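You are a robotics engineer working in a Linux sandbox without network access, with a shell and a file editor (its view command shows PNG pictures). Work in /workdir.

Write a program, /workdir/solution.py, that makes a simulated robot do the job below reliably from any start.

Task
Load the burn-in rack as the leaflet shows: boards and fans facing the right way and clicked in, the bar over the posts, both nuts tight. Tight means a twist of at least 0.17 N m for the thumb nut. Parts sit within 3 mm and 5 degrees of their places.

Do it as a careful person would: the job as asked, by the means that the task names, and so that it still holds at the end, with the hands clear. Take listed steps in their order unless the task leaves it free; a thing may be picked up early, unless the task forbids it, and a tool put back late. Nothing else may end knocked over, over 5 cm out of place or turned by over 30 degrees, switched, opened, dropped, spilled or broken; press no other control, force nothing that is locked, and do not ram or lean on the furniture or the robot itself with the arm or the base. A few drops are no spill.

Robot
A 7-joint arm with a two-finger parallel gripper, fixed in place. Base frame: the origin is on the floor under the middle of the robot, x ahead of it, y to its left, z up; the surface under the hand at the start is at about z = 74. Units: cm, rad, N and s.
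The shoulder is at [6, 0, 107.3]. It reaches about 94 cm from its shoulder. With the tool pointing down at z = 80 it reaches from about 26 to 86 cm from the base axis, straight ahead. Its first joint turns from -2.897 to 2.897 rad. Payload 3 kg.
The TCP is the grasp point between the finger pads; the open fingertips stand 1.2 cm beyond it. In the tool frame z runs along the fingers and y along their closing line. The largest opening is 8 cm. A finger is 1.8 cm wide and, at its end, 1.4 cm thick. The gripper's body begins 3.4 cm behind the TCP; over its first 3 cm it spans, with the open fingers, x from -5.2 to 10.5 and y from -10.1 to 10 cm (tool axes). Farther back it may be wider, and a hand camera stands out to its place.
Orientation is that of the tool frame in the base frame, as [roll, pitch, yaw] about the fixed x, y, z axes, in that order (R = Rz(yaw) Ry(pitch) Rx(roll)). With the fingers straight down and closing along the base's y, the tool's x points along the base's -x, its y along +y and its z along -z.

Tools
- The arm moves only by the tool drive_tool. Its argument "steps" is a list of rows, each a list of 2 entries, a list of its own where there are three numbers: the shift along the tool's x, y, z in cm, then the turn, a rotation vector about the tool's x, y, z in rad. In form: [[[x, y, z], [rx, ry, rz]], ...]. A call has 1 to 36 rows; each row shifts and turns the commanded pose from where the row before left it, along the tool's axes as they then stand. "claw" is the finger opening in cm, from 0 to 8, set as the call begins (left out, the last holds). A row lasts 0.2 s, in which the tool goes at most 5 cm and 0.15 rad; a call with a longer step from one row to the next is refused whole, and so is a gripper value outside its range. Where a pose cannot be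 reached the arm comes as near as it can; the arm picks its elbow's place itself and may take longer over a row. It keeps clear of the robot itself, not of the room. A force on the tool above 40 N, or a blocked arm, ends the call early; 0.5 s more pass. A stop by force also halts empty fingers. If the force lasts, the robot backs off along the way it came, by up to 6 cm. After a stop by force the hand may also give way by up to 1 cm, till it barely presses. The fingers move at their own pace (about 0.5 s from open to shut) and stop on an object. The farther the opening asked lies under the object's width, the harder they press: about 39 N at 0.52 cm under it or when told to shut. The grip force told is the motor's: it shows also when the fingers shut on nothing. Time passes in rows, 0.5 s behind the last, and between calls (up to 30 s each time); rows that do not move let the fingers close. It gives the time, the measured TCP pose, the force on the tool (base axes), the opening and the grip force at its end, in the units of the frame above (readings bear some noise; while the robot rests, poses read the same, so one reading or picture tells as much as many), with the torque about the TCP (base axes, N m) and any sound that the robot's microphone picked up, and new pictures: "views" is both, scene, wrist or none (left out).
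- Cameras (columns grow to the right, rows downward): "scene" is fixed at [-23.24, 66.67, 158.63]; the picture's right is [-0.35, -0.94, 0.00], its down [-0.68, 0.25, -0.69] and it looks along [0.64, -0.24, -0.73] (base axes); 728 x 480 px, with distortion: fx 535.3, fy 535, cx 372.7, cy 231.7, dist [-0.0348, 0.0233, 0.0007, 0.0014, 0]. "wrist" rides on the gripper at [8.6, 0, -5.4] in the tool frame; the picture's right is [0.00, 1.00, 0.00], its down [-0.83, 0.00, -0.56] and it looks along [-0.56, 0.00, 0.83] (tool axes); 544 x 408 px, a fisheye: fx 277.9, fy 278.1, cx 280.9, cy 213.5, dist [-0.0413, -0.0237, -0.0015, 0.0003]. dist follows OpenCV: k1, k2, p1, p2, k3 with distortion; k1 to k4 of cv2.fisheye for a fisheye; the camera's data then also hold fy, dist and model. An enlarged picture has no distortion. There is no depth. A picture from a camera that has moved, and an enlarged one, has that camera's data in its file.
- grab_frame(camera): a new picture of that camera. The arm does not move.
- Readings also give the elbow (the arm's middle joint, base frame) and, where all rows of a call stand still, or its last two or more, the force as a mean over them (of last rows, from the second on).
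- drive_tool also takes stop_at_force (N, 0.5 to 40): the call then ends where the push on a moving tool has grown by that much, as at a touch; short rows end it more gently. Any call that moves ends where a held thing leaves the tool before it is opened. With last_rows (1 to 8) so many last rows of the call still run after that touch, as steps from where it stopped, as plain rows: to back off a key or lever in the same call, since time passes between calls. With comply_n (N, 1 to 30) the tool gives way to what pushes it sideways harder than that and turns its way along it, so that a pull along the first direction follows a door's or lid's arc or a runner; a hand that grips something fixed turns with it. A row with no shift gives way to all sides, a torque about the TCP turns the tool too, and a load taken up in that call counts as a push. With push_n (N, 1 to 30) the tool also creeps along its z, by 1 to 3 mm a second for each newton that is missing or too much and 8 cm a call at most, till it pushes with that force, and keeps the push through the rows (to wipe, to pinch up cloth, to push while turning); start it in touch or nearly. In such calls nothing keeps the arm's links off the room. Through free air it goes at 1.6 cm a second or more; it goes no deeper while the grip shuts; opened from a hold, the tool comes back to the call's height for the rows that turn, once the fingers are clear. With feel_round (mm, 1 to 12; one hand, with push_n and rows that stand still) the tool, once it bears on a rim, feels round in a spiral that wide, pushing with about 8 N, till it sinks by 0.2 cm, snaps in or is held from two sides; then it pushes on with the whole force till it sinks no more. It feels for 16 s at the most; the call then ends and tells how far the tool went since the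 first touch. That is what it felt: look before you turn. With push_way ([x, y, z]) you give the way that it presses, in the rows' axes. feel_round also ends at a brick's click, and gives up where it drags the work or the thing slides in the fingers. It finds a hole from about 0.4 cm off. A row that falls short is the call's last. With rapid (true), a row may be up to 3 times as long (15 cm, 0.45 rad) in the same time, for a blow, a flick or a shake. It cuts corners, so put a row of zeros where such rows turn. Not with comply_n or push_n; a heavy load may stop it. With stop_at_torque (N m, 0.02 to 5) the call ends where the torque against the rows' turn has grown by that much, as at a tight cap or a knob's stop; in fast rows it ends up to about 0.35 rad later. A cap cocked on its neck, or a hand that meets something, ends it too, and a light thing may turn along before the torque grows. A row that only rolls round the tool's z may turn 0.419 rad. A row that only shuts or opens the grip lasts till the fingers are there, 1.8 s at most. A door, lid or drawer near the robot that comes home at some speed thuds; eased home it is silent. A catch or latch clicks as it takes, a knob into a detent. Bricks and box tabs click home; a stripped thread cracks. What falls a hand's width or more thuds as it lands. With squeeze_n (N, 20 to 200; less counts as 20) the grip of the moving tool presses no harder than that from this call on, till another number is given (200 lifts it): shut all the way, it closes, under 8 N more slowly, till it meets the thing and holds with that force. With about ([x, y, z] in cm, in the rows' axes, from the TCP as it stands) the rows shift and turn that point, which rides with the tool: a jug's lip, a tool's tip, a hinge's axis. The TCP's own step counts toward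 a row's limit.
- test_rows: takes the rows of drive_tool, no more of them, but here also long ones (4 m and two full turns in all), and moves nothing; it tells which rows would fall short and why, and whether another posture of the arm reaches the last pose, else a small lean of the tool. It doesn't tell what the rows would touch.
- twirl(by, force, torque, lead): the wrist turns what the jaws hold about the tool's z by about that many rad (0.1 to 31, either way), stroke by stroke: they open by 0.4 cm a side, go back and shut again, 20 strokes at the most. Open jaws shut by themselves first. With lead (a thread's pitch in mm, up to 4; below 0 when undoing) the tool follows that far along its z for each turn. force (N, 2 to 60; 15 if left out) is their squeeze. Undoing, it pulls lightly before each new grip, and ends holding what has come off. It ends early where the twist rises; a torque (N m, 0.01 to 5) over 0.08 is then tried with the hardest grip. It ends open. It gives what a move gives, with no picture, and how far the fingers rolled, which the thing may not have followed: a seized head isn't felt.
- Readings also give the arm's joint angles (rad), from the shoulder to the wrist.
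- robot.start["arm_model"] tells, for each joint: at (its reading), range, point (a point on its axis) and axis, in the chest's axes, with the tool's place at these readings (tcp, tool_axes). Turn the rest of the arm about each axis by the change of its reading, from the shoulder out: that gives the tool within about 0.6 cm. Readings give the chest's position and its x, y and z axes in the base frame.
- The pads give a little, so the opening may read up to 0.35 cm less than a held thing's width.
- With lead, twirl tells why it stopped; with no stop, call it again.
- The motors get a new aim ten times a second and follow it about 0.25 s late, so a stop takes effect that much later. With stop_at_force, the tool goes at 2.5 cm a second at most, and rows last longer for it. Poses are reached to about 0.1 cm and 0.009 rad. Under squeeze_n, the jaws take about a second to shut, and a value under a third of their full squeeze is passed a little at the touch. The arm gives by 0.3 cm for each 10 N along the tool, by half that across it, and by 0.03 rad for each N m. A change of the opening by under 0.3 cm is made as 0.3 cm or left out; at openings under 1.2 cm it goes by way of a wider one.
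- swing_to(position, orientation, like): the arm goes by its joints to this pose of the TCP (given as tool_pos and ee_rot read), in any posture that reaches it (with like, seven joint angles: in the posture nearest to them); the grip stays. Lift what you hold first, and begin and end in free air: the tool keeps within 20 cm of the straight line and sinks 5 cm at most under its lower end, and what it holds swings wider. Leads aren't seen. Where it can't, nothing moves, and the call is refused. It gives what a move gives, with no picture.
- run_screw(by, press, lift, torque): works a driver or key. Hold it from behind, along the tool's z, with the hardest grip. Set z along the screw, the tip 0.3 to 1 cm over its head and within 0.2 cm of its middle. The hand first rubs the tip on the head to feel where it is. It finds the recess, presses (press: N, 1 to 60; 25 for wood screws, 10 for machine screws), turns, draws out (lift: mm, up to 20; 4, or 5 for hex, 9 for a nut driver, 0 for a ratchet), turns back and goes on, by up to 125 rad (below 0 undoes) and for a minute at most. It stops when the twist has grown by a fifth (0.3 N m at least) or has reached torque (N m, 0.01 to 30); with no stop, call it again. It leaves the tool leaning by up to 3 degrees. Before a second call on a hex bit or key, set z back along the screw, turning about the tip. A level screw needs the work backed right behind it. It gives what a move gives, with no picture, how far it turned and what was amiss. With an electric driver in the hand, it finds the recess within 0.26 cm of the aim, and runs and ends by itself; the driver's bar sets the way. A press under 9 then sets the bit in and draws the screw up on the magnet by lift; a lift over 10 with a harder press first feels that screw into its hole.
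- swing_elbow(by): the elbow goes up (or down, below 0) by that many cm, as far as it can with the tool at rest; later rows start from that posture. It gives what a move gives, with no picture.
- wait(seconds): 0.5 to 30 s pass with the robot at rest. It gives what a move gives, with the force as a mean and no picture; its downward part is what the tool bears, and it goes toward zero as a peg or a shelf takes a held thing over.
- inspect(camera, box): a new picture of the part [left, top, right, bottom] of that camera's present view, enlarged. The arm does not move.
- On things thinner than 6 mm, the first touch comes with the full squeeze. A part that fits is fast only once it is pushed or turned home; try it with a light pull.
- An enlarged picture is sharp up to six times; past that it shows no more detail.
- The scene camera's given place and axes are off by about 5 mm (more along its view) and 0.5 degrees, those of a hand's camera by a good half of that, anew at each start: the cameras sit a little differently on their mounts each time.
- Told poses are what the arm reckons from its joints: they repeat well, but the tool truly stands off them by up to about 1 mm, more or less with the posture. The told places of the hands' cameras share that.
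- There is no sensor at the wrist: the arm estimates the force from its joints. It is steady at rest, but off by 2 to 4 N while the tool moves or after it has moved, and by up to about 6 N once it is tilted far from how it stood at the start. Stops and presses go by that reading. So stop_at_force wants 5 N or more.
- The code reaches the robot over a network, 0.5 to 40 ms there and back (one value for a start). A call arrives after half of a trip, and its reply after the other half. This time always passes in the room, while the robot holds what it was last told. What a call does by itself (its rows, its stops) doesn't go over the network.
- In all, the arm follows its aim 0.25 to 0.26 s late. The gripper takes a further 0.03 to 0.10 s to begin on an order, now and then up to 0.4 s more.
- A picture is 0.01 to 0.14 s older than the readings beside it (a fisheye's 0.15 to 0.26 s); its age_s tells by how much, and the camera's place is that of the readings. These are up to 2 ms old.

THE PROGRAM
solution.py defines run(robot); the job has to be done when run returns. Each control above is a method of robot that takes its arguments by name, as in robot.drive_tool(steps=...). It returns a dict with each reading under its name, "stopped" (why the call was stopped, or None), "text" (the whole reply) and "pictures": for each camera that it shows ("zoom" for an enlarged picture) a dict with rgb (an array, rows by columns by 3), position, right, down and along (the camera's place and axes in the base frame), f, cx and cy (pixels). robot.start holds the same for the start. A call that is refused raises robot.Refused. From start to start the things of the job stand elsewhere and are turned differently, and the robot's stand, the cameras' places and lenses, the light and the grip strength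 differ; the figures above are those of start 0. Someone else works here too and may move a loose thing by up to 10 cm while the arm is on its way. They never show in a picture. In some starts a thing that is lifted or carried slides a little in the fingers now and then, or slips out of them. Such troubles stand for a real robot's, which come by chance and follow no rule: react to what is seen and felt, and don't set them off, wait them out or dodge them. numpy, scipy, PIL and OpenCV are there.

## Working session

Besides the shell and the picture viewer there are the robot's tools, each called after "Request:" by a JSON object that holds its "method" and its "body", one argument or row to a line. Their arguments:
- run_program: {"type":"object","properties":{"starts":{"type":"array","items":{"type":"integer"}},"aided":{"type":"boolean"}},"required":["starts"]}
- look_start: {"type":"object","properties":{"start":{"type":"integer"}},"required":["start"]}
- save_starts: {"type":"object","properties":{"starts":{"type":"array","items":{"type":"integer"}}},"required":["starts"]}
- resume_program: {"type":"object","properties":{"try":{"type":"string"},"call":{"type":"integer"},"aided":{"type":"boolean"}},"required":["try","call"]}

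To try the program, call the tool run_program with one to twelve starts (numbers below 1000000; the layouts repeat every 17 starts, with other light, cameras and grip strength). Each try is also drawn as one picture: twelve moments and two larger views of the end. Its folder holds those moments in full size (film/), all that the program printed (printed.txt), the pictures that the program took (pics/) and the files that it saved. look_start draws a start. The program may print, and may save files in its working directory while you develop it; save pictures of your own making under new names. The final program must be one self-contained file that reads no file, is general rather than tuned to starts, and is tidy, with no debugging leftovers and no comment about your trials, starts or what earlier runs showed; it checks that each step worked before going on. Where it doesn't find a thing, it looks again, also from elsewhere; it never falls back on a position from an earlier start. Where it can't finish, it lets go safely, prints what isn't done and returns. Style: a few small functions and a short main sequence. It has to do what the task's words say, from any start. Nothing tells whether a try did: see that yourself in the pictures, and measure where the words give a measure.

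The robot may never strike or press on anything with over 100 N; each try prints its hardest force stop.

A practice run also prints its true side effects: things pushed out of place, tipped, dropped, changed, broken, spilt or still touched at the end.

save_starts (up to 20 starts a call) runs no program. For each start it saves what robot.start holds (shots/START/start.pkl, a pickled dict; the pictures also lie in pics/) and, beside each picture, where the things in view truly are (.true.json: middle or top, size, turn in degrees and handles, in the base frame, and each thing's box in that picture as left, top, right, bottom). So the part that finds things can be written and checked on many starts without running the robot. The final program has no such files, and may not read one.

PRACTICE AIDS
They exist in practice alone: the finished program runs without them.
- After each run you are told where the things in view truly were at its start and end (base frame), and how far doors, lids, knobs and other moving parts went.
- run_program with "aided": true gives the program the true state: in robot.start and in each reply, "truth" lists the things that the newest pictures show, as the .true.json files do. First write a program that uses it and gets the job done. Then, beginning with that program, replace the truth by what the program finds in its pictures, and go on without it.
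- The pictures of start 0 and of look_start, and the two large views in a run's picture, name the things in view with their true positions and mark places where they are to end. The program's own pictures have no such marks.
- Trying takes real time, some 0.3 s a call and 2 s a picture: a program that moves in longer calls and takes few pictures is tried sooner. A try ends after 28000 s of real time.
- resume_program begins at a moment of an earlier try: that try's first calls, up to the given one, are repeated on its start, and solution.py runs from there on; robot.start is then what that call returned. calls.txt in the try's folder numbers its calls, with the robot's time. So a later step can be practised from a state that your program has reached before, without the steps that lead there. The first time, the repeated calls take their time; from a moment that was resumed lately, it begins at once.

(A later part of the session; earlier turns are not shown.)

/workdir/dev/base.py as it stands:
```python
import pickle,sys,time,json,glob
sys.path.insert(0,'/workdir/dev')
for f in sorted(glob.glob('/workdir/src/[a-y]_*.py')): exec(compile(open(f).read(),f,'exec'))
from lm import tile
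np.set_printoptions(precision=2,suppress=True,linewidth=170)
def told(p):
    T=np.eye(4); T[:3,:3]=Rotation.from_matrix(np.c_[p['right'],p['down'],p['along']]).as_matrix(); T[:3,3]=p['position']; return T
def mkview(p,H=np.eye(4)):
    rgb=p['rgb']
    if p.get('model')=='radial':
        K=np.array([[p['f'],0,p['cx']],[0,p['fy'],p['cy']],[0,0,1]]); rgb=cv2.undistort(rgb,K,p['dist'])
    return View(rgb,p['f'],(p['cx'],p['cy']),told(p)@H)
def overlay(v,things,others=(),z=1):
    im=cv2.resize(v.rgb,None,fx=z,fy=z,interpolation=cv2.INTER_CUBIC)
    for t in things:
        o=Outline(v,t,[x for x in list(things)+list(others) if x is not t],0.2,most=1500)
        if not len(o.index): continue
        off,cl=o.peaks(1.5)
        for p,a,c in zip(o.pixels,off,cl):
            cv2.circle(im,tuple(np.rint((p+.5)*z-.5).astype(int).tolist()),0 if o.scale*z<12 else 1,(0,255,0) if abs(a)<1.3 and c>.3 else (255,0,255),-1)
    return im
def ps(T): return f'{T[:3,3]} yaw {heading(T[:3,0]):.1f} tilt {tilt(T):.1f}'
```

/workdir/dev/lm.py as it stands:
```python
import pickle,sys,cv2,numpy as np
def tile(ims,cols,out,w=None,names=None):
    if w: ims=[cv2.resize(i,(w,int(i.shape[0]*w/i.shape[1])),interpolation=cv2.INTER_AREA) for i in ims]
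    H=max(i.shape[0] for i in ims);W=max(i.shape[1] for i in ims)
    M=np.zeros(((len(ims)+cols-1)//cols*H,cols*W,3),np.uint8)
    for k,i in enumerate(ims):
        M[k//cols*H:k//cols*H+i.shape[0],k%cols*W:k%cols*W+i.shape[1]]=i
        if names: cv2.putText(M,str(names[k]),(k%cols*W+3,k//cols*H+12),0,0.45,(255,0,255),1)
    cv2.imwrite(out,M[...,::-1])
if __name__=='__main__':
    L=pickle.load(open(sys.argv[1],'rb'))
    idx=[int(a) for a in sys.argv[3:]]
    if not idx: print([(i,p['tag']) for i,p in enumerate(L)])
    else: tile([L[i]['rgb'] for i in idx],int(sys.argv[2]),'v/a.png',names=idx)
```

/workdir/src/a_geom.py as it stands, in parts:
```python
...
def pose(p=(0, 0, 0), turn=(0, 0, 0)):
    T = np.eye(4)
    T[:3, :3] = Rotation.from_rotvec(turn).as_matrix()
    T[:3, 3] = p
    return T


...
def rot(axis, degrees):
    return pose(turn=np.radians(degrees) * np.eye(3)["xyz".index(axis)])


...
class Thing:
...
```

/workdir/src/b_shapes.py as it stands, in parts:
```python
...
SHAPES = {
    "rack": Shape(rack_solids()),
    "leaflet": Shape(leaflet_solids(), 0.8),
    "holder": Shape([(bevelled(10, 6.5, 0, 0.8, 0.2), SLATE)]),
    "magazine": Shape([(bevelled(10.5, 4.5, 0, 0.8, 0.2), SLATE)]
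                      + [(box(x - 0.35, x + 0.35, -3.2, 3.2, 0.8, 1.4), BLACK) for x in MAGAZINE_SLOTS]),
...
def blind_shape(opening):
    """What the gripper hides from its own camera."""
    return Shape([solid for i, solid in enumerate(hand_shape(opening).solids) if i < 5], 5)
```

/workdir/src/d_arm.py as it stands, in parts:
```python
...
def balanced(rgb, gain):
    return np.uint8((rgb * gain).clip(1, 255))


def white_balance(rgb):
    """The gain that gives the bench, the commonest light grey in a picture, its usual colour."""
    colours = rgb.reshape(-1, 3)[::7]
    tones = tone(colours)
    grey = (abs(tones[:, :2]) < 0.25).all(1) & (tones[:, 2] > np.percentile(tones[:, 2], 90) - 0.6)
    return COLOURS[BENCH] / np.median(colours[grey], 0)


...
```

Request:
{"method": "run_program", "body": {
  "starts": [0,1,2,3,4,5,6,7,8],
  "aided": true
}}

```text
start 0: the program ran to its end; ended at 37 s after 19 calls; force stops 0; side effects: none; picture: runs/011_start0/film.png
truly, at the start (base frame, cm): card guide middle [58.5, 14.9, 76.1], turned -45.0 degrees; spacer sleeve middle [58.1, 37.1, 78.2], turned -45.0 degrees; card guide middle [59.9, 22.2, 76.1], turned 131.0 degrees; spacer sleeve middle [68.7, 26.5, 78.2], turned -45.0 degrees; hold-down bar middle [36.9, 44.2, 76.8], turned -49.0 degrees; burn-in board middle [18.5, 71.6, 79.4], turned -160.0 degrees; burn-in board middle [21.6, 72.8, 79.4], turned -160.0 degrees; burn-in board middle [24.7, 73.9, 79.4], turned -160.0 degrees; burn-in board middle [27.8, 75.0, 79.4], turned -160.0 degrees; burn-in board middle [30.9, 76.1, 79.4], turned -160.0 degrees; burn-in board middle [34.0, 77.3, 79.4], turned -160.0 degrees; cooling fan middle [65.1, 40.4, 78.2], turned -45.0 degrees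; thumb nut middle [63.5, 34.3, 75.5], turned 62.0 degrees; cooling fan middle [72.0, 33.6, 78.2], turned -45.0 degrees; thumb nut middle [82.7, 28.8, 74.7], turned -121.0 degrees; fittings holder middle [65.9, 34.3, 75.1], turned -45.0 degrees
truly, at the end (base frame, cm): card guide middle [58.5, 14.9, 76.1], turned -45.0 degrees; spacer sleeve middle [58.1, 37.1, 78.2], turned -45.0 degrees; card guide middle [59.9, 22.2, 76.1], turned 131.0 degrees; spacer sleeve middle [68.7, 26.5, 78.2], turned -45.0 degrees; hold-down bar middle [36.9, 44.2, 76.8], turned -49.0 degrees; burn-in board middle [18.5, 71.6, 79.4], turned -160.0 degrees; burn-in board middle [21.6, 72.8, 79.4], turned -160.0 degrees; burn-in board middle [24.7, 73.9, 79.4], turned -160.0 degrees; burn-in board middle [27.8, 75.0, 79.4], turned -160.0 degrees; burn-in board middle [30.9, 76.1, 79.4], turned -160.0 degrees; burn-in board middle [34.0, 77.3, 79.4], turned -160.0 degrees; cooling fan middle [65.1, 40.4, 78.2], turned -45.0 degrees; thumb nut middle [63.5, 34.3, 75.5], turned 62.0 degrees; cooling fan middle [72.0, 33.6, 78.2], turned -45.0 degrees; thumb nut middle [82.7, 28.8, 74.7], turned -121.0 degrees; fittings holder middle [65.9, 34.3, 75.1], turned -45.0 degrees

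start 1: the program ran to its end; ended at 40 s after 20 calls; force stops 0; side effects: none; picture: runs/011_start1/film.png
truly, at the start (base frame, cm): card guide middle [52.8, 21.1, 76.1], turned -59.0 degrees; spacer sleeve middle [55.2, 31.0, 78.2], turned -44.0 degrees; card guide middle [59.8, 44.3, 76.1], turned 43.0 degrees; spacer sleeve middle [66.0, 20.5, 78.2], turned -44.0 degrees; hold-down bar middle [29.6, 34.4, 76.8], turned -36.0 degrees; burn-in board middle [12.5, 53.0, 79.4], turned -123.0 degrees; burn-in board middle [14.3, 55.8, 79.4], turned -123.0 degrees; burn-in board middle [16.1, 58.5, 79.4], turned -123.0 degrees; burn-in board middle [17.9, 61.3, 79.4], turned -123.0 degrees; burn-in board middle [19.8, 64.0, 79.4], turned -123.0 degrees; burn-in board middle [21.6, 66.8, 79.4], turned -123.0 degrees; cooling fan middle [62.3, 34.3, 78.2], turned -44.0 degrees; thumb nut middle [58.7, 27.6, 75.5], turned -44.0 degrees; cooling fan middle [69.1, 27.6, 78.2], turned -44.0 degrees; thumb nut middle [74.6, 34.5, 74.7], turned 135.0 degrees
truly, at the end (base frame, cm): card guide middle [52.8, 21.1, 76.1], turned -59.0 degrees; spacer sleeve middle [55.2, 31.0, 78.2], turned -44.0 degrees; card guide middle [59.8, 44.3, 76.1], turned 43.0 degrees; spacer sleeve middle [66.0, 20.5, 78.2], turned -44.0 degrees; hold-down bar middle [29.6, 34.4, 76.8], turned -36.0 degrees; burn-in board middle [12.5, 53.0, 79.4], turned -123.0 degrees; burn-in board middle [14.3, 55.8, 79.4], turned -123.0 degrees; burn-in board middle [16.1, 58.5, 79.4], turned -123.0 degrees; burn-in board middle [17.9, 61.3, 79.4], turned -123.0 degrees; burn-in board middle [19.8, 64.0, 79.4], turned -123.0 degrees; burn-in board middle [21.6, 66.8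, 79.4], turned -123.0 degrees; cooling fan middle [62.3, 34.3, 78.2], turned -44.0 degrees; thumb nut middle [58.7, 27.6, 75.5], turned -44.0 degrees; cooling fan middle [69.1, 27.6, 78.2], turned -44.0 degrees; thumb nut middle [74.6, 34.5, 74.7], turned 135.0 degrees; fittings holder middle [63.0, 28.3, 75.1], turned -44.0 degrees

start 2: the program ran to its end; ended at 36 s after 19 calls; force stops 0; side effects: none; picture: runs/011_start2/film.png
truly, at the start (base frame, cm): card guide middle [73.4, 28.2, 76.1], turned 116.0 degrees; spacer sleeve middle [54.7, 20.3, 78.2], turned -49.0 degrees; card guide middle [51.2, 10.3, 76.1], turned 150.0 degrees; spacer sleeve middle [64.5, 9.0, 78.2], turned -49.0 degrees; hold-down bar middle [36.1, 31.7, 76.8], turned -53.0 degrees; burn-in board middle [15.7, 51.3, 79.4], turned -123.0 degrees; burn-in board middle [17.6, 54.0, 79.4], turned -123.0 degrees; burn-in board middle [19.4, 56.8, 79.4], turned -123.0 degrees; burn-in board middle [21.2, 59.5, 79.4], turned -123.0 degrees; burn-in board middle [23.0, 62.3, 79.4], turned -123.0 degrees; burn-in board middle [24.8, 65.1, 79.4], turned -123.0 degrees; cooling fan middle [62.0, 23.0, 78.2], turned -49.0 degrees; thumb nut middle [58.7, 18.4, 75.5], turned 150.0 degrees; cooling fan middle [68.3, 15.8, 78.2], turned -49.0 degrees; thumb nut middle [60.4, 13.3, 75.5], turned 7.0 degrees; fittings holder middle [62.2, 16.9, 75.1], turned -49.0 degrees
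truly, at the end (base frame, cm): card guide middle [73.4, 28.2, 76.1], turned 116.0 degrees; spacer sleeve middle [54.7, 20.3, 78.2], turned -49.0 degrees; card guide middle [51.2, 10.3, 76.1], turned 150.0 degrees; spacer sleeve middle [64.5, 9.0, 78.2], turned -49.0 degrees; hold-down bar middle [36.1, 31.7, 76.8], turned -53.0 degrees; burn-in board middle [15.7, 51.3, 79.4], turned -123.0 degrees; burn-in board middle [17.6, 54.0, 79.4], turned -123.0 degrees; burn-in board middle [19.4, 56.8, 79.4], turned -123.0 degrees; burn-in board middle [21.2, 59.5, 79.4], turned -123.0 degrees; burn-in board middle [23.0, 62.3, 79.4], turned -123.0 degrees; burn-in board middle [24.8, 65.1, 79.4], turned -123.0 degrees; cooling fan middle [62.0, 23.0, 78.2], turned -49.0 degrees; thumb nut middle [58.7, 18.4, 75.5], turned 150.0 degrees; cooling fan middle [68.3, 15.8, 78.2], turned -49.0 degrees; thumb nut middle [60.4, 13.3, 75.5], turned 7.0 degrees; fittings holder middle [62.2, 16.9, 75.1], turned -49.0 degrees

start 3: the program ran to its end; ended at 32 s after 19 calls; force stops 0; side effects: none; picture: runs/011_start3/film.png
truly, at the start (base frame, cm): card guide middle [54.1, 4.6, 76.1], turned 126.0 degrees; spacer sleeve middle [50.1, 23.0, 78.2], turned -50.0 degrees; card guide middle [69.7, 35.4, 76.1], turned -67.0 degrees; spacer sleeve middle [59.8, 11.5, 78.2], turned -50.0 degrees; hold-down bar middle [29.4, 30.1, 76.8], turned -54.0 degrees; burn-in board middle [10.6, 47.5, 79.4], turned -102.0 degrees; burn-in board middle [11.2, 50.7, 79.4], turned -102.0 degrees; burn-in board middle [11.9, 54.0, 79.4], turned -102.0 degrees; burn-in board middle [12.6, 57.2, 79.4], turned -102.0 degrees; burn-in board middle [13.3, 60.4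, 79.4], turned -102.0 degrees; burn-in board middle [14.0, 63.6, 79.4], turned -102.0 degrees; cooling fan middle [57.5, 25.6, 78.2], turned -50.0 degrees; thumb nut middle [54.5, 21.4, 75.5], turned 4.0 degrees; cooling fan middle [63.6, 18.2, 78.2], turned -50.0 degrees; thumb nut middle [77.1, 16.5, 74.7], turned 48.0 degrees; leaflet middle [46.9, 64.4, 87.3], turned -28.0 degrees
truly, at the end (base frame, cm): card guide middle [54.1, 4.6, 76.1], turned 126.0 degrees; spacer sleeve middle [50.1, 23.0, 78.2], turned -50.0 degrees; card guide middle [69.7, 35.4, 76.1], turned -67.0 degrees; spacer sleeve middle [59.8, 11.5, 78.2], turned -50.0 degrees; hold-down bar middle [29.4, 30.1, 76.8], turned -54.0 degrees; burn-in board middle [10.6, 47.5, 79.4], turned -102.0 degrees; burn-in board middle [11.2, 50.7, 79.4], turned -102.0 degrees; burn-in board middle [11.9, 54.0, 79.4], turned -102.0 degrees; burn-in board middle [12.6, 57.2, 79.4], turned -102.0 degrees; burn-in board middle [13.3, 60.4, 79.4], turned -102.0 degrees; burn-in board middle [14.0, 63.6, 79.4], turned -102.0 degrees; cooling fan middle [57.5, 25.6, 78.2], turned -50.0 degrees; thumb nut middle [54.5, 21.4, 75.5], turned 4.0 degrees; cooling fan middle [63.6, 18.2, 78.2], turned -50.0 degrees; thumb nut middle [77.1, 16.5, 74.7], turned 48.0 degrees; fittings holder middle [57.6, 19.5, 75.1], turned -50.0 degrees

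start 4: the program ran to its end; ended at 37 s after 19 calls; force stops 0; side effects: none; picture: runs/011_start4/film.png
truly, at the start (base frame, cm): card guide middle [52.8, 21.8, 76.1], turned 49.0 degrees; spacer sleeve middle [61.4, 18.5, 78.2], turned -33.0 degrees; card guide middle [63.6, 4.9, 76.1], turned -48.0 degrees; spacer sleeve middle [73.9, 10.3, 78.2], turned -33.0 degrees; hold-down bar middle [35.4, 28.2, 76.8], turned 118.0 degrees; burn-in board middle [13.4, 41.9, 79.4], turned -128.0 degrees; burn-in board middle [15.4, 44.5, 79.4], turned -128.0 degrees; burn-in board middle [17.4, 47.1, 79.4], turned -128.0 degrees; burn-in board middle [19.5, 49.7, 79.4], turned -128.0 degrees; burn-in board middle [21.5, 52.3, 79.4], turned -128.0 degrees; burn-in board middle [23.5, 54.9, 79.4], turned -128.0 degrees; cooling fan middle [67.7, 23.1, 78.2], turned -33.0 degrees; thumb nut middle [65.5, 15.8, 75.5], turned -33.0 degrees; cooling fan middle [75.7, 17.9, 78.2], turned -33.0 degrees; thumb nut middle [69.8, 13.0, 75.5], turned -33.0 degrees; fittings holder middle [69.6, 17.3, 75.1], turned -33.0 degrees
truly, at the end (base frame, cm): card guide middle [52.8, 21.8, 76.1], turned 49.0 degrees; spacer sleeve middle [61.4, 18.5, 78.2], turned -33.0 degrees; card guide middle [63.6, 4.9, 76.1], turned -48.0 degrees; spacer sleeve middle [73.9, 10.3, 78.2], turned -33.0 degrees; hold-down bar middle [35.4, 28.2, 76.8], turned 118.0 degrees; burn-in board middle [13.4, 41.9, 79.4], turned -128.0 degrees; burn-in board middle [15.4, 44.5, 79.4], turned -128.0 degrees; burn-in board middle [17.4, 47.1, 79.4], turned -128.0 degrees; burn-in board middle [19.5, 49.7, 79.4], turned -128.0 degrees; burn-in board middle [21.5, 52.3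, 79.4], turned -128.0 degrees; burn-in board middle [23.5, 54.9, 79.4], turned -128.0 degrees; cooling fan middle [67.7, 23.1, 78.2], turned -33.0 degrees; thumb nut middle [65.5, 15.8, 75.5], turned -33.0 degrees; cooling fan middle [75.7, 17.9, 78.2], turned -33.0 degrees; thumb nut middle [69.8, 13.0, 75.5], turned -33.0 degrees; fittings holder middle [69.6, 17.3, 75.1], turned -33.0 degrees

start 5: the program ran to its end; ended at 32 s after 19 calls; force stops 0; side effects: none; picture: runs/011_start5/film.png
truly, at the start (base frame, cm): card guide middle [58.1, 18.5, 76.1], turned -35.0 degrees; spacer sleeve middle [66.4, 28.4, 78.2], turned -24.0 degrees; card guide middle [59.8, 36.4, 76.1], turned -135.0 degrees; spacer sleeve middle [80.1, 22.2, 78.2], turned -24.0 degrees; hold-down bar middle [41.1, 41.7, 76.8], turned -40.0 degrees; burn-in board middle [25.3, 55.2, 79.4], turned -110.0 degrees; burn-in board middle [26.5, 58.3, 79.4], turned -110.0 degrees; burn-in board middle [27.6, 61.4, 79.4], turned -110.0 degrees; burn-in board middle [28.7, 64.5, 79.4], turned -110.0 degrees; burn-in board middle [29.9, 67.6, 79.4], turned -110.0 degrees; burn-in board middle [31.0, 70.7, 79.4], turned -110.0 degrees; cooling fan middle [71.9, 33.9, 78.2], turned -24.0 degrees; thumb nut middle [70.9, 26.3, 75.5], turned -24.0 degrees; cooling fan middle [80.6, 29.9, 78.2], turned -24.0 degrees; thumb nut middle [76.2, 26.2, 75.5], turned 77.0 degrees
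truly, at the end (base frame, cm): card guide middle [58.1, 18.5, 76.1], turned -35.0 degrees; spacer sleeve middle [66.4, 28.4, 78.2], turned -24.0 degrees; card guide middle [59.8, 36.4, 76.1], turned -135.0 degrees; spacer sleeve middle [80.1, 22.2, 78.2], turned -24.0 degrees; hold-down bar middle [41.1, 41.7, 76.8], turned -40.0 degrees; burn-in board middle [25.3, 55.2, 79.4], turned -110.0 degrees; burn-in board middle [26.5, 58.3, 79.4], turned -110.0 degrees; burn-in board middle [27.6, 61.4, 79.4], turned -110.0 degrees; burn-in board middle [28.7, 64.5, 79.4], turned -110.0 degrees; burn-in board middle [29.9, 67.6, 79.4], turned -110.0 degrees; burn-in board middle [31.0, 70.7, 79.4], turned -110.0 degrees; cooling fan middle [71.9, 33.9, 78.2], turned -24.0 degrees; thumb nut middle [70.9, 26.3, 75.5], turned -24.0 degrees; cooling fan middle [80.6, 29.9, 78.2], turned -24.0 degrees; thumb nut middle [76.2, 26.2, 75.5], turned 77.0 degrees; fittings holder middle [74.7, 28.5, 75.1], turned -24.0 degrees

start 6: the program ran to its end; ended at 38 s after 19 calls; force stops 0; side effects: none; picture: runs/011_start6/film.png
truly, at the start (base frame, cm): card guide middle [45.1, 3.4, 76.1], turned -37.0 degrees; spacer sleeve middle [56.8, 24.0, 78.2], turned -49.0 degrees; card guide middle [61.1, 2.6, 76.1], turned 101.0 degrees; spacer sleeve middle [66.6, 12.6, 78.2], turned -49.0 degrees; hold-down bar middle [36.4, 22.5, 76.8], turned -35.0 degrees; burn-in board middle [14.9, 50.8, 79.4], turned -126.0 degrees; burn-in board middle [16.8, 53.5, 79.4], turned -126.0 degrees; burn-in board middle [18.7, 56.2, 79.4], turned -126.0 degrees; burn-in board middle [20.7, 58.9, 79.4], turned -126.0 degrees; burn-in board middle [22.6, 61.5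, 79.4], turned -126.0 degrees; burn-in board middle [24.5, 64.2, 79.4], turned -126.0 degrees; cooling fan middle [64.1, 26.7, 78.2], turned -49.0 degrees; thumb nut middle [60.0, 20.3, 75.5], turned -49.0 degrees; cooling fan middle [70.4, 19.4, 78.2], turned -49.0 degrees; thumb nut middle [63.4, 16.3, 75.5], turned -49.0 degrees; fittings holder middle [64.4, 20.6, 75.1], turned -49.0 degrees
truly, at the end (base frame, cm): card guide middle [45.1, 3.4, 76.1], turned -37.0 degrees; spacer sleeve middle [56.8, 24.0, 78.2], turned -49.0 degrees; card guide middle [61.1, 2.6, 76.1], turned 101.0 degrees; spacer sleeve middle [66.6, 12.6, 78.2], turned -49.0 degrees; hold-down bar middle [36.4, 22.5, 76.8], turned -35.0 degrees; burn-in board middle [14.9, 50.8, 79.4], turned -126.0 degrees; burn-in board middle [16.8, 53.5, 79.4], turned -126.0 degrees; burn-in board middle [18.7, 56.2, 79.4], turned -126.0 degrees; burn-in board middle [20.7, 58.9, 79.4], turned -126.0 degrees; burn-in board middle [22.6, 61.5, 79.4], turned -126.0 degrees; burn-in board middle [24.5, 64.2, 79.4], turned -126.0 degrees; cooling fan middle [64.1, 26.7, 78.2], turned -49.0 degrees; thumb nut middle [60.0, 20.3, 75.5], turned -49.0 degrees; cooling fan middle [70.4, 19.4, 78.2], turned -49.0 degrees; thumb nut middle [63.4, 16.3, 75.5], turned -49.0 degrees; fittings holder middle [64.4, 20.6, 75.1], turned -49.0 degrees

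start 7: the program ran to its end; ended at 34 s after 19 calls; force stops 0; side effects: none; picture: runs/011_start7/film.png
truly, at the start (base frame, cm): card guide middle [68.1, 6.6, 76.1], turned -54.0 degrees; spacer sleeve middle [59.7, 31.3, 78.2], turned -53.0 degrees; card guide middle [46.4, 29.1, 76.1], turned -35.0 degrees; spacer sleeve middle [68.7, 19.3, 78.2], turned -53.0 degrees; hold-down bar middle [38.7, 26.7, 76.8], turned -49.0 degrees; burn-in board middle [23.4, 58.0, 79.4], turned -117.0 degrees; burn-in board middle [24.9, 61.0, 79.4], turned -117.0 degrees; burn-in board middle [26.4, 63.9, 79.4], turned -117.0 degrees; burn-in board middle [27.9, 66.8, 79.4], turned -117.0 degrees; burn-in board middle [29.4, 69.8, 79.4], turned -117.0 degrees; burn-in board middle [31.0, 72.7, 79.4], turned -117.0 degrees; cooling fan middle [67.2, 33.5, 78.2], turned -53.0 degrees; thumb nut middle [64.4, 28.5, 75.5], turned 77.0 degrees; cooling fan middle [72.9, 25.8, 78.2], turned -53.0 degrees; thumb nut middle [65.8, 23.2, 75.5], turned -53.0 degrees; board holder middle [27.4, 65.8, 74.7], turned -27.0 degrees
truly, at the end (base frame, cm): card guide middle [68.1, 6.6, 76.1], turned -54.0 degrees; spacer sleeve middle [59.7, 31.3, 78.2], turned -53.0 degrees; card guide middle [46.4, 29.1, 76.1], turned -35.0 degrees; spacer sleeve middle [68.7, 19.3, 78.2], turned -53.0 degrees; hold-down bar middle [38.7, 26.7, 76.8], turned -49.0 degrees; burn-in board middle [23.4, 58.0, 79.4], turned -117.0 degrees; burn-in board middle [24.9, 61.0, 79.4], turned -117.0 degrees; burn-in board middle [26.4, 63.9, 79.4], turned -117.0 degrees; burn-in board middle [27.9, 66.8, 79.4], turned -117.0 degrees; burn-in board middle [29.4, 69.8, 79.4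], turned -117.0 degrees; burn-in board middle [31.0, 72.7, 79.4], turned -117.0 degrees; cooling fan middle [67.2, 33.5, 78.2], turned -53.0 degrees; thumb nut middle [64.4, 28.5, 75.5], turned 77.0 degrees; cooling fan middle [72.9, 25.8, 78.2], turned -53.0 degrees; thumb nut middle [65.8, 23.2, 75.5], turned -53.0 degrees; fittings holder middle [67.0, 27.4, 75.1], turned -53.0 degrees

start 8: the program ran to its end; ended at 33 s after 19 calls; force stops 0; side effects: none; picture: runs/011_start8/film.png
truly, at the start (base frame, cm): card guide middle [73.5, -54.0, 76.1], turned -169.0 degrees; spacer sleeve middle [63.3, -32.5, 78.2], turned -90.0 degrees; card guide middle [74.2, -10.4, 76.1], turned -104.0 degrees; spacer sleeve middle [63.3, -47.5, 78.2], turned -90.0 degrees; hold-down bar middle [43.1, -10.5, 76.8], turned -90.0 degrees; burn-in board middle [56.6, 19.3, 79.4], turned -173.0 degrees; burn-in board middle [59.9, 19.7, 79.4], turned -173.0 degrees; burn-in board middle [63.1, 20.1, 79.4], turned -173.0 degrees; burn-in board middle [66.4, 20.5, 79.4], turned -173.0 degrees; burn-in board middle [69.7, 20.8, 79.4], turned -173.0 degrees; burn-in board middle [73.0, 21.2, 79.4], turned -173.0 degrees; cooling fan middle [70.6, -35.2, 78.2], turned -90.0 degrees; thumb nut middle [64.0, -26.9, 74.7], turned -60.0 degrees; cooling fan middle [70.6, -44.8, 78.2], turned -90.0 degrees; thumb nut middle [64.5, -41.5, 75.5], turned -90.0 degrees; fittings holder middle [66.8, -40.0, 75.1], turned -90.0 degrees
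truly, at the end (base frame, cm): card guide middle [73.5, -54.0, 76.1], turned -169.0 degrees; spacer sleeve middle [63.3, -32.5, 78.2], turned -90.0 degrees; card guide middle [74.2, -10.4, 76.1], turned -104.0 degrees; spacer sleeve middle [63.3, -47.5, 78.2], turned -90.0 degrees; hold-down bar middle [43.1, -10.5, 76.8], turned -90.0 degrees; burn-in board middle [56.6, 19.3, 79.4], turned -173.0 degrees; burn-in board middle [59.9, 19.7, 79.4], turned -173.0 degrees; burn-in board middle [63.1, 20.1, 79.4], turned -173.0 degrees; burn-in board middle [66.4, 20.5, 79.4], turned -173.0 degrees; burn-in board middle [69.7, 20.8, 79.4], turned -173.0 degrees; burn-in board middle [73.0, 21.2, 79.4], turned -173.0 degrees; cooling fan middle [70.6, -35.2, 78.2], turned -90.0 degrees; thumb nut middle [64.0, -26.9, 74.7], turned -60.0 degrees; cooling fan middle [70.6, -44.8, 78.2], turned -90.0 degrees; thumb nut middle [64.5, -41.5, 75.5], turned -90.0 degrees; fittings holder middle [66.8, -40.0, 75.1], turned -90.0 degrees
```

Request:
{"method": "run_program", "body": {
  "starts": [9,10,11,12,13,14,15,16],
  "aided": true
}}

```text
start 9: the program ran to its end; ended at 33 s after 19 calls; force stops 0; side effects: none; picture: runs/012_start9/film.png
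truly, at the start (base frame, cm): card guide middle [49.7, 14.6, 76.1], turned 112.0 degrees; spacer sleeve middle [56.8, 29.0, 78.2], turned -52.0 degrees; card guide middle [33.0, 34.1, 76.1], turned -50.0 degrees; spacer sleeve middle [66.0, 17.2, 78.2], turned -52.0 degrees; hold-down bar middle [30.6, 30.6, 76.8], turned -45.0 degrees; burn-in board middle [14.9, 45.5, 79.4], turned -140.0 degrees; burn-in board middle [17.4, 47.6, 79.4], turned -140.0 degrees; burn-in board middle [20.0, 49.7, 79.4], turned -140.0 degrees; burn-in board middle [22.5, 51.8, 79.4], turned -140.0 degrees; burn-in board middle [25.0, 53.9, 79.4], turned -140.0 degrees; burn-in board middle [27.6, 56.0, 79.4], turned -140.0 degrees; cooling fan middle [64.2, 31.4, 78.2], turned -52.0 degrees; thumb nut middle [59.8, 25.1, 75.5], turned -52.0 degrees; cooling fan middle [72.9, 30.2, 75.2], turned 127.0 degrees; thumb nut middle [82.0, 17.5, 74.7], turned 1.0 degrees; fittings holder middle [64.2, 25.2, 75.1], turned -52.0 degrees
truly, at the end (base frame, cm): card guide middle [49.7, 14.6, 76.1], turned 112.0 degrees; spacer sleeve middle [56.8, 29.0, 78.2], turned -52.0 degrees; card guide middle [33.0, 34.1, 76.1], turned -50.0 degrees; spacer sleeve middle [66.0, 17.2, 78.2], turned -52.0 degrees; hold-down bar middle [30.6, 30.6, 76.8], turned -45.0 degrees; burn-in board middle [14.9, 45.5, 79.4], turned -140.0 degrees; burn-in board middle [17.4, 47.6, 79.4], turned -140.0 degrees; burn-in board middle [20.0, 49.7, 79.4], turned -140.0 degrees; burn-in board middle [22.5, 51.8, 79.4], turned -140.0 degrees; burn-in board middle [25.0, 53.9, 79.4], turned -140.0 degrees; burn-in board middle [27.6, 56.0, 79.4], turned -140.0 degrees; cooling fan middle [64.2, 31.4, 78.2],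 turned -52.0 degrees; thumb nut middle [59.8, 25.1, 75.5], turned -52.0 degrees; cooling fan middle [72.9, 30.2, 75.2], turned 127.0 degrees; thumb nut middle [82.0, 17.5, 74.7], turned 1.0 degrees; fittings holder middle [64.2, 25.2, 75.1], turned -52.0 degrees

start 10: the program ran to its end; ended at 36 s after 20 calls; force stops 0; side effects: none; picture: runs/012_start10/film.png
truly, at the start (base frame, cm): card guide middle [44.6, 6.4, 76.1], turned 128.0 degrees; spacer sleeve middle [62.9, 12.6, 78.2], turned -47.0 degrees; card guide middle [63.2, 0.5, 76.1], turned 150.0 degrees; spacer sleeve middle [73.1, 1.7, 78.2], turned -47.0 degrees; hold-down bar middle [38.6, 21.8, 76.8], turned 133.0 degrees; burn-in board middle [15.9, 44.2, 79.4], turned -169.0 degrees; burn-in board middle [19.2, 44.8, 79.4], turned -169.0 degrees; burn-in board middle [22.4, 45.5, 79.4], turned -169.0 degrees; burn-in board middle [25.6, 46.1, 79.4], turned -169.0 degrees; burn-in board middle [28.9, 46.8, 79.4], turned -169.0 degrees; burn-in board middle [32.1, 47.4, 79.4], turned -169.0 degrees; cooling fan middle [70.0, 15.7, 78.2], turned -47.0 degrees; thumb nut middle [66.2, 9.1, 75.5], turned -47.0 degrees; cooling fan middle [76.6, 8.6, 78.2], turned -47.0 degrees; thumb nut middle [69.8, 5.3, 75.5], turned -47.0 degrees
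truly, at the end (base frame, cm): card guide middle [44.6, 6.4, 76.1], turned 128.0 degrees; spacer sleeve middle [62.9, 12.6, 78.2], turned -47.0 degrees; card guide middle [63.2, 0.5, 76.1], turned 150.0 degrees; spacer sleeve middle [73.1, 1.7, 78.2], turned -47.0 degrees; hold-down bar middle [38.6, 21.8, 76.8], turned 133.0 degrees; burn-in board middle [15.9, 44.2, 79.4], turned -169.0 degrees; burn-in board middle [19.2, 44.8, 79.4], turned -169.0 degrees; burn-in board middle [22.4, 45.5, 79.4], turned -169.0 degrees; burn-in board middle [25.6, 46.1, 79.4], turned -169.0 degrees; burn-in board middle [28.9, 46.8, 79.4], turned -169.0 degrees; burn-in board middle [32.1, 47.4, 79.4], turned -169.0 degrees; cooling fan middle [70.0, 15.7, 78.2], turned -47.0 degrees; thumb nut middle [66.2, 9.1, 75.5], turned -47.0 degrees; cooling fan middle [76.6, 8.6, 78.2], turned -47.0 degrees; thumb nut middle [69.8, 5.3, 75.5], turned -47.0 degrees; fittings holder middle [70.5, 9.6, 75.1], turned -47.0 degrees

start 11: the program ran to its end; ended at 31 s after 19 calls; force stops 0; side effects: none; picture: runs/012_start11/film.png
truly, at the start (base frame, cm): card guide middle [57.5, 1.7, 76.1], turned -48.0 degrees; spacer sleeve middle [69.6, 20.1, 78.2], turned -52.0 degrees; card guide middle [63.4, 8.5, 76.1], turned 113.0 degrees; spacer sleeve middle [78.9, 8.3, 78.2], turned -52.0 degrees; hold-down bar middle [38.9, 23.6, 76.8], turned -53.0 degrees; burn-in board middle [30.8, 47.3, 79.4], turned -131.0 degrees; burn-in board middle [32.9, 49.8, 79.4], turned -131.0 degrees; burn-in board middle [35.1, 52.3, 79.4], turned -131.0 degrees; burn-in board middle [37.2, 54.8, 79.4], turned -131.0 degrees; burn-in board middle [39.4, 57.3, 79.4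], turned -131.0 degrees; burn-in board middle [41.5, 59.8, 79.4], turned -131.0 degrees; cooling fan middle [77.0, 22.5, 78.2], turned -52.0 degrees; thumb nut middle [72.7, 16.2, 75.5], turned -52.0 degrees; cooling fan middle [83.0, 14.9, 78.2], turned -52.0 degrees; thumb nut middle [75.9, 12.1, 75.5], turned -52.0 degrees; board holder middle [36.4, 53.9, 74.7], turned -41.0 degrees
truly, at the end (base frame, cm): card guide middle [57.5, 1.7, 76.1], turned -48.0 degrees; spacer sleeve middle [69.6, 20.1, 78.2], turned -52.0 degrees; card guide middle [63.4, 8.5, 76.1], turned 113.0 degrees; spacer sleeve middle [78.9, 8.3, 78.2], turned -52.0 degrees; hold-down bar middle [38.9, 23.6, 76.8], turned -53.0 degrees; burn-in board middle [30.8, 47.3, 79.4], turned -131.0 degrees; burn-in board middle [32.9, 49.8, 79.4], turned -131.0 degrees; burn-in board middle [35.1, 52.3, 79.4], turned -131.0 degrees; burn-in board middle [37.2, 54.8, 79.4], turned -131.0 degrees; burn-in board middle [39.4, 57.3, 79.4], turned -131.0 degrees; burn-in board middle [41.5, 59.8, 79.4], turned -131.0 degrees; cooling fan middle [77.0, 22.5, 78.2], turned -52.0 degrees; thumb nut middle [72.7, 16.2, 75.5], turned -52.0 degrees; cooling fan middle [83.0, 14.9, 78.2], turned -52.0 degrees; thumb nut middle [75.9, 12.1, 75.5], turned -52.0 degrees; fittings holder middle [77.0, 16.4, 75.1], turned -52.0 degrees

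start 12: the program ran to its end; ended at 37 s after 19 calls; force stops 0; side effects: none; picture: runs/012_start12/film.png
truly, at the start (base frame, cm): card guide middle [53.9, -28.9, 76.1], turned -33.0 degrees; spacer sleeve middle [68.4, -16.5, 78.2], turned -74.0 degrees; card guide middle [58.6, -7.4, 76.1], turned -77.0 degrees; spacer sleeve middle [72.6, -31.0, 78.2], turned -74.0 degrees; hold-down bar middle [52.2, -5.5, 76.8], turned -93.0 degrees; burn-in board middle [63.2, 26.6, 79.4], turned 172.0 degrees; burn-in board middle [66.5, 26.1, 79.4], turned 172.0 degrees; burn-in board middle [69.7, 25.7, 79.4], turned 172.0 degrees; burn-in board middle [73.0, 25.2, 79.4], turned 172.0 degrees; burn-in board middle [76.3, 24.7, 79.4], turned 172.0 degrees; burn-in board middle [79.5, 24.2, 79.4], turned 172.0 degrees; cooling fan middle [76.2, -17.1, 78.2], turned -74.0 degrees; thumb nut middle [71.3, -22.1, 75.5], turned -112.0 degrees; cooling fan middle [78.8, -26.3, 78.2], turned -74.0 degrees; thumb nut middle [68.3, -36.3, 74.7], turned -37.0 degrees
truly, at the end (base frame, cm): card guide middle [53.9, -28.9, 76.1], turned -33.0 degrees; spacer sleeve middle [68.4, -16.5, 78.2], turned -74.0 degrees; card guide middle [58.6, -7.4, 76.1], turned -77.0 degrees; spacer sleeve middle [72.6, -31.0, 78.2], turned -74.0 degrees; hold-down bar middle [52.2, -5.5, 76.8], turned -93.0 degrees; burn-in board middle [63.2, 26.6, 79.4], turned 172.0 degrees; burn-in board middle [66.5, 26.1, 79.4], turned 172.0 degrees; burn-in board middle [69.7, 25.7, 79.4], turned 172.0 degrees; burn-in board middle [73.0, 25.2, 79.4], turned 172.0 degrees; burn-in board middle [76.3, 24.7, 79.4], turned 172.0 degrees; burn-in board middle [79.5,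 24.2, 79.4], turned 172.0 degrees; cooling fan middle [76.2, -17.1, 78.2], turned -74.0 degrees; thumb nut middle [71.3, -22.1, 75.5], turned -112.0 degrees; cooling fan middle [78.8, -26.3, 78.2], turned -74.0 degrees; thumb nut middle [68.3, -36.3, 74.7], turned -37.0 degrees; fittings holder middle [73.9, -22.8, 75.1], turned -74.0 degrees

start 13: the program ran to its end; ended at 35 s after 19 calls; force stops 0; side effects: none; picture: runs/012_start13/film.png
truly, at the start (base frame, cm): card guide middle [63.4, 4.8, 76.1], turned -45.0 degrees; spacer sleeve middle [75.5, 25.1, 78.2], turned -37.0 degrees; card guide middle [72.9, 15.0, 76.1], turned -38.0 degrees; spacer sleeve middle [87.5, 16.1, 78.2], turned -37.0 degrees; hold-down bar middle [48.7, 31.9, 76.8], turned -57.0 degrees; burn-in board middle [34.4, 56.5, 79.4], turned -109.0 degrees; burn-in board middle [35.5, 59.7, 79.4], turned -109.0 degrees; burn-in board middle [36.5, 62.8, 79.4], turned -109.0 degrees; burn-in board middle [37.6, 65.9, 79.4], turned -109.0 degrees; burn-in board middle [38.6, 69.0, 79.4], turned -109.0 degrees; burn-in board middle [39.7, 72.2, 79.4], turned -109.0 degrees; cooling fan middle [82.0, 29.3, 78.2], turned -37.0 degrees; thumb nut middle [68.8, 28.2, 74.7], turned 62.0 degrees; cooling fan middle [89.7, 23.6, 78.2], turned -37.0 degrees; thumb nut middle [83.6, 19.1, 75.5], turned -37.0 degrees
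truly, at the end (base frame, cm): card guide middle [63.4, 4.8, 76.1], turned -45.0 degrees; spacer sleeve middle [75.5, 25.1, 78.2], turned -37.0 degrees; card guide middle [72.9, 15.0, 76.1], turned -38.0 degrees; spacer sleeve middle [87.5, 16.1, 78.2], turned -37.0 degrees; hold-down bar middle [48.7, 31.9, 76.8], turned -57.0 degrees; burn-in board middle [34.4, 56.5, 79.4], turned -109.0 degrees; burn-in board middle [35.5, 59.7, 79.4], turned -109.0 degrees; burn-in board middle [36.5, 62.8, 79.4], turned -109.0 degrees; burn-in board middle [37.6, 65.9, 79.4], turned -109.0 degrees; burn-in board middle [38.6, 69.0, 79.4], turned -109.0 degrees; burn-in board middle [39.7, 72.2, 79.4], turned -109.0 degrees; cooling fan middle [82.0, 29.3, 78.2], turned -37.0 degrees; thumb nut middle [68.8, 28.2, 74.7], turned 62.0 degrees; cooling fan middle [89.7, 23.6, 78.2], turned -37.0 degrees; thumb nut middle [83.6, 19.1, 75.5], turned -37.0 degrees; fittings holder middle [83.6, 23.4, 75.1], turned -37.0 degrees

start 14: the program ran to its end; ended at 37 s after 20 calls; force stops 0; side effects: none; picture: runs/012_start14/film.png
truly, at the start (base frame, cm): card guide middle [75.6, 18.5, 76.1], turned 128.0 degrees; spacer sleeve middle [72.1, 32.1, 78.2], turned -45.0 degrees; card guide middle [58.9, 23.2, 76.1], turned 138.0 degrees; spacer sleeve middle [82.8, 21.5, 78.2], turned -45.0 degrees; hold-down bar middle [30.8, 38.8, 76.8], turned -50.0 degrees; burn-in board middle [29.4, 55.7, 79.4], turned -105.0 degrees; burn-in board middle [30.2, 58.9, 79.4], turned -105.0 degrees; burn-in board middle [31.1, 62.1, 79.4], turned -105.0 degrees; burn-in board middle [31.9, 65.3, 79.4], turned -105.0 degrees; burn-in board middle [32.8,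 68.5, 79.4], turned -105.0 degrees; burn-in board middle [33.6, 71.7, 79.4], turned -105.0 degrees; cooling fan middle [79.2, 35.4, 78.2], turned -45.0 degrees; thumb nut middle [75.6, 28.6, 75.5], turned -45.0 degrees; cooling fan middle [86.0, 28.6, 78.2], turned -45.0 degrees; thumb nut middle [85.8, 19.9, 74.9], turned -54.0 degrees
truly, at the end (base frame, cm): card guide middle [75.6, 18.5, 76.1], turned 128.0 degrees; spacer sleeve middle [72.1, 32.1, 78.2], turned -45.0 degrees; card guide middle [58.9, 23.2, 76.1], turned 138.0 degrees; spacer sleeve middle [82.8, 21.5, 78.2], turned -45.0 degrees; hold-down bar middle [30.8, 38.8, 76.8], turned -50.0 degrees; burn-in board middle [29.4, 55.7, 79.4], turned -105.0 degrees; burn-in board middle [30.2, 58.9, 79.4], turned -105.0 degrees; burn-in board middle [31.1, 62.1, 79.4], turned -105.0 degrees; burn-in board middle [31.9, 65.3, 79.4], turned -105.0 degrees; burn-in board middle [32.8, 68.5, 79.4], turned -105.0 degrees; burn-in board middle [33.6, 71.7, 79.4], turned -105.0 degrees; cooling fan middle [79.2, 35.4, 78.2], turned -45.0 degrees; thumb nut middle [75.6, 28.6, 75.5], turned -45.0 degrees; cooling fan middle [86.0, 28.6, 78.2], turned -45.0 degrees; thumb nut middle [85.8, 19.9, 74.9], turned -54.0 degrees; fittings holder middle [79.9, 29.3, 75.1], turned -45.0 degrees

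start 15: the program ran to its end; ended at 32 s after 19 calls; force stops 0; side effects: none; picture: runs/012_start15/film.png
truly, at the start (base frame, cm): card guide middle [52.3, 16.9, 76.1], turned 149.0 degrees; spacer sleeve middle [65.2, 33.5, 78.2], turned -55.0 degrees; card guide middle [55.1, 24.1, 76.1], turned -58.0 degrees; spacer sleeve middle [73.8, 21.2, 78.2], turned -55.0 degrees; hold-down bar middle [38.2, 42.1, 76.8], turned -38.0 degrees; burn-in board middle [20.4, 61.9, 79.4], turned -141.0 degrees; burn-in board middle [23.0, 64.0, 79.4], turned -141.0 degrees; burn-in board middle [25.6, 66.1, 79.4], turned -141.0 degrees; burn-in board middle [28.1, 68.1, 79.4], turned -141.0 degrees; burn-in board middle [30.7, 70.2, 79.4], turned -141.0 degrees; burn-in board middle [33.3, 72.3, 79.4], turned -141.0 degrees; cooling fan middle [70.5, 42.3, 75.8], turned -134.0 degrees; thumb nut middle [60.4, 37.3, 75.0], turned -111.0 degrees; cooling fan middle [78.2, 27.6, 78.2], turned -55.0 degrees; thumb nut middle [71.0, 25.2, 75.5], turned -55.0 degrees; board holder middle [27.2, 67.4, 74.7], turned -51.0 degrees
truly, at the end (base frame, cm): card guide middle [52.3, 16.9, 76.1], turned 149.0 degrees; spacer sleeve middle [65.2, 33.5, 78.2], turned -55.0 degrees; card guide middle [55.1, 24.1, 76.1], turned -58.0 degrees; spacer sleeve middle [73.8, 21.2, 78.2], turned -55.0 degrees; hold-down bar middle [38.2, 42.1, 76.8], turned -38.0 degrees; burn-in board middle [20.4, 61.9, 79.4], turned -141.0 degrees; burn-in board middle [23.0, 64.0, 79.4], turned -141.0 degrees; burn-in board middle [25.6, 66.1, 79.4], turned -141.0 degrees; burn-in board middle [28.1, 68.1, 79.4], turned -141.0 degrees; burn-in board middle [30.7,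 70.2, 79.4], turned -141.0 degrees; burn-in board middle [33.3, 72.3, 79.4], turned -141.0 degrees; cooling fan middle [70.5, 42.3, 75.8], turned -134.0 degrees; thumb nut middle [60.4, 37.3, 75.0], turned -111.0 degrees; cooling fan middle [78.2, 27.6, 78.2], turned -55.0 degrees; thumb nut middle [71.0, 25.2, 75.5], turned -55.0 degrees; fittings holder middle [72.4, 29.3, 75.1], turned -55.0 degrees

start 16: the program ran to its end; ended at 37 s after 19 calls; force stops 0; side effects: none; picture: runs/012_start16/film.png
truly, at the start (base frame, cm): card guide middle [56.0, 16.8, 76.1], turned 138.0 degrees; spacer sleeve middle [59.3, 35.4, 78.2], turned -53.0 degrees; card guide middle [59.3, 20.9, 76.1], turned -41.0 degrees; spacer sleeve middle [68.4, 23.4, 78.2], turned -53.0 degrees; hold-down bar middle [33.3, 36.3, 76.8], turned -40.0 degrees; burn-in board middle [14.9, 71.7, 79.4], turned -166.0 degrees; burn-in board middle [18.1, 72.5, 79.4], turned -166.0 degrees; burn-in board middle [21.3, 73.3, 79.4], turned -166.0 degrees; burn-in board middle [24.5, 74.1, 79.4], turned -166.0 degrees; burn-in board middle [27.7, 74.9, 79.4], turned -166.0 degrees; burn-in board middle [30.9, 75.7, 79.4], turned -166.0 degrees; cooling fan middle [60.3, 55.3, 75.2], turned -116.0 degrees; thumb nut middle [62.6, 36.5, 75.5], turned -64.0 degrees; cooling fan middle [72.6, 30.0, 78.2], turned -53.0 degrees; thumb nut middle [65.4, 27.3, 75.5], turned -53.0 degrees; fittings holder middle [66.7, 31.5, 75.1], turned -53.0 degrees
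truly, at the end (base frame, cm): card guide middle [56.0, 16.8, 76.1], turned 138.0 degrees; spacer sleeve middle [59.3, 35.4, 78.2], turned -53.0 degrees; card guide middle [59.3, 20.9, 76.1], turned -41.0 degrees; spacer sleeve middle [68.4, 23.4, 78.2], turned -53.0 degrees; hold-down bar middle [33.3, 36.3, 76.8], turned -40.0 degrees; burn-in board middle [14.9, 71.7, 79.4], turned -166.0 degrees; burn-in board middle [18.1, 72.5, 79.4], turned -166.0 degrees; burn-in board middle [21.3, 73.3, 79.4], turned -166.0 degrees; burn-in board middle [24.5, 74.1, 79.4], turned -166.0 degrees; burn-in board middle [27.7, 74.9, 79.4], turned -166.0 degrees; burn-in board middle [30.9, 75.7, 79.4], turned -166.0 degrees; cooling fan middle [60.3, 55.3, 75.2], turned -116.0 degrees; thumb nut middle [62.6, 36.5, 75.5], turned -64.0 degrees; cooling fan middle [72.6, 30.0, 78.2], turned -53.0 degrees; thumb nut middle [65.4, 27.3, 75.5], turned -53.0 degrees; fittings holder middle [66.7, 31.5, 75.1], turned -53.0 degrees
```

```bash
cd /workdir && cat >> dev/base.py <<'E'
KINDS={'card guide':'guide','spacer sleeve':'sleeve','hold-down bar':'bar','burn-in board':'board','cooling fan':'fan','thumb nut':'nut','fittings holder':'holder'}
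def true_things(truth):
    out=[]
    for t in (truth['things'] if isinstance(truth,dict) else truth):
        k=KINDS.get(t['name'])
        if k:
            th=Thing(k,SHAPES[k],pose(t['centre'])@rot('z',t['yaw']+(180 if k=='guide' else 0))@pose(-SHAPES[k].middle)); th.tilt=t['tilt']
            if k=='board': th.T=pose(t['centre'])@rot('z',t['yaw'])@rot('y',4)@pose(-SHAPES[k].middle)
            if k=='holder': th.T[2,3]=74
            out.append(th)
    return out
def survey_views(s):
    L,truth,mount=pickle.load(open(glob.glob(f'/workdir/runs/01[12]_start{s}/log.pkl')[0],'rb'))
    g=white_balance(L[0]['rgb']); V=[]
    for p in L:
        v=mkview(p); v.own=white_balance(v.rgb)/g; v.rgb=balanced(v.rgb,g); v.blind=[Thing('hand',blind_shape(8.0),p['T'])]; v.tag=p['tag']; V.append(v)
    TT=true_things(truth)
    if not any(t.kind=='holder' for t in TT): TT+=[t for t in true_things(L[-2]['truth']) if t.kind=='holder']
    return V,TT
def scene_view(s):
    d=pickle.load(open(f'/workdir/shots/{s}/start.pkl','rb')); v=mkview(d['pictures']['scene']); v.rgb=balanced(v.rgb,white_balance(v.rgb)); return v
E
python - <<'E'
exec(open('dev/base.py').read())
ims=[]
for s in (1,8,15):
    V,TT=survey_views(s); ims+=[v.rgb for v in V]; print([v.own for v in V],V[0].f)
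tile(ims,6,'v/a.png',w=340)
E
```

```text
[array([1., 1., 1.]), array([1.13, 1.12, 1.15]), array([1.06, 1.05, 1.05]), array([1.21, 1.19, 1.22]), array([1.31, 1.26, 1.27]), array([1.19, 1.17, 1.2 ])] 126.8
[array([1., 1., 1.]), array([1.05, 1.04, 1.02]), array([0.96, 0.96, 0.95]), array([0.96, 0.96, 0.95]), array([0.99, 0.99, 0.96]), array([1.01, 1.01, 1.  ])] 126.8
[array([1., 1., 1.]), array([1.1, 1.1, 1.1]), array([1.02, 1.02, 1.01]), array([0.97, 0.96, 0.96]), array([0.97, 0.96, 0.94]), array([0.92, 0.92, 0.9 ])] 126.8
```

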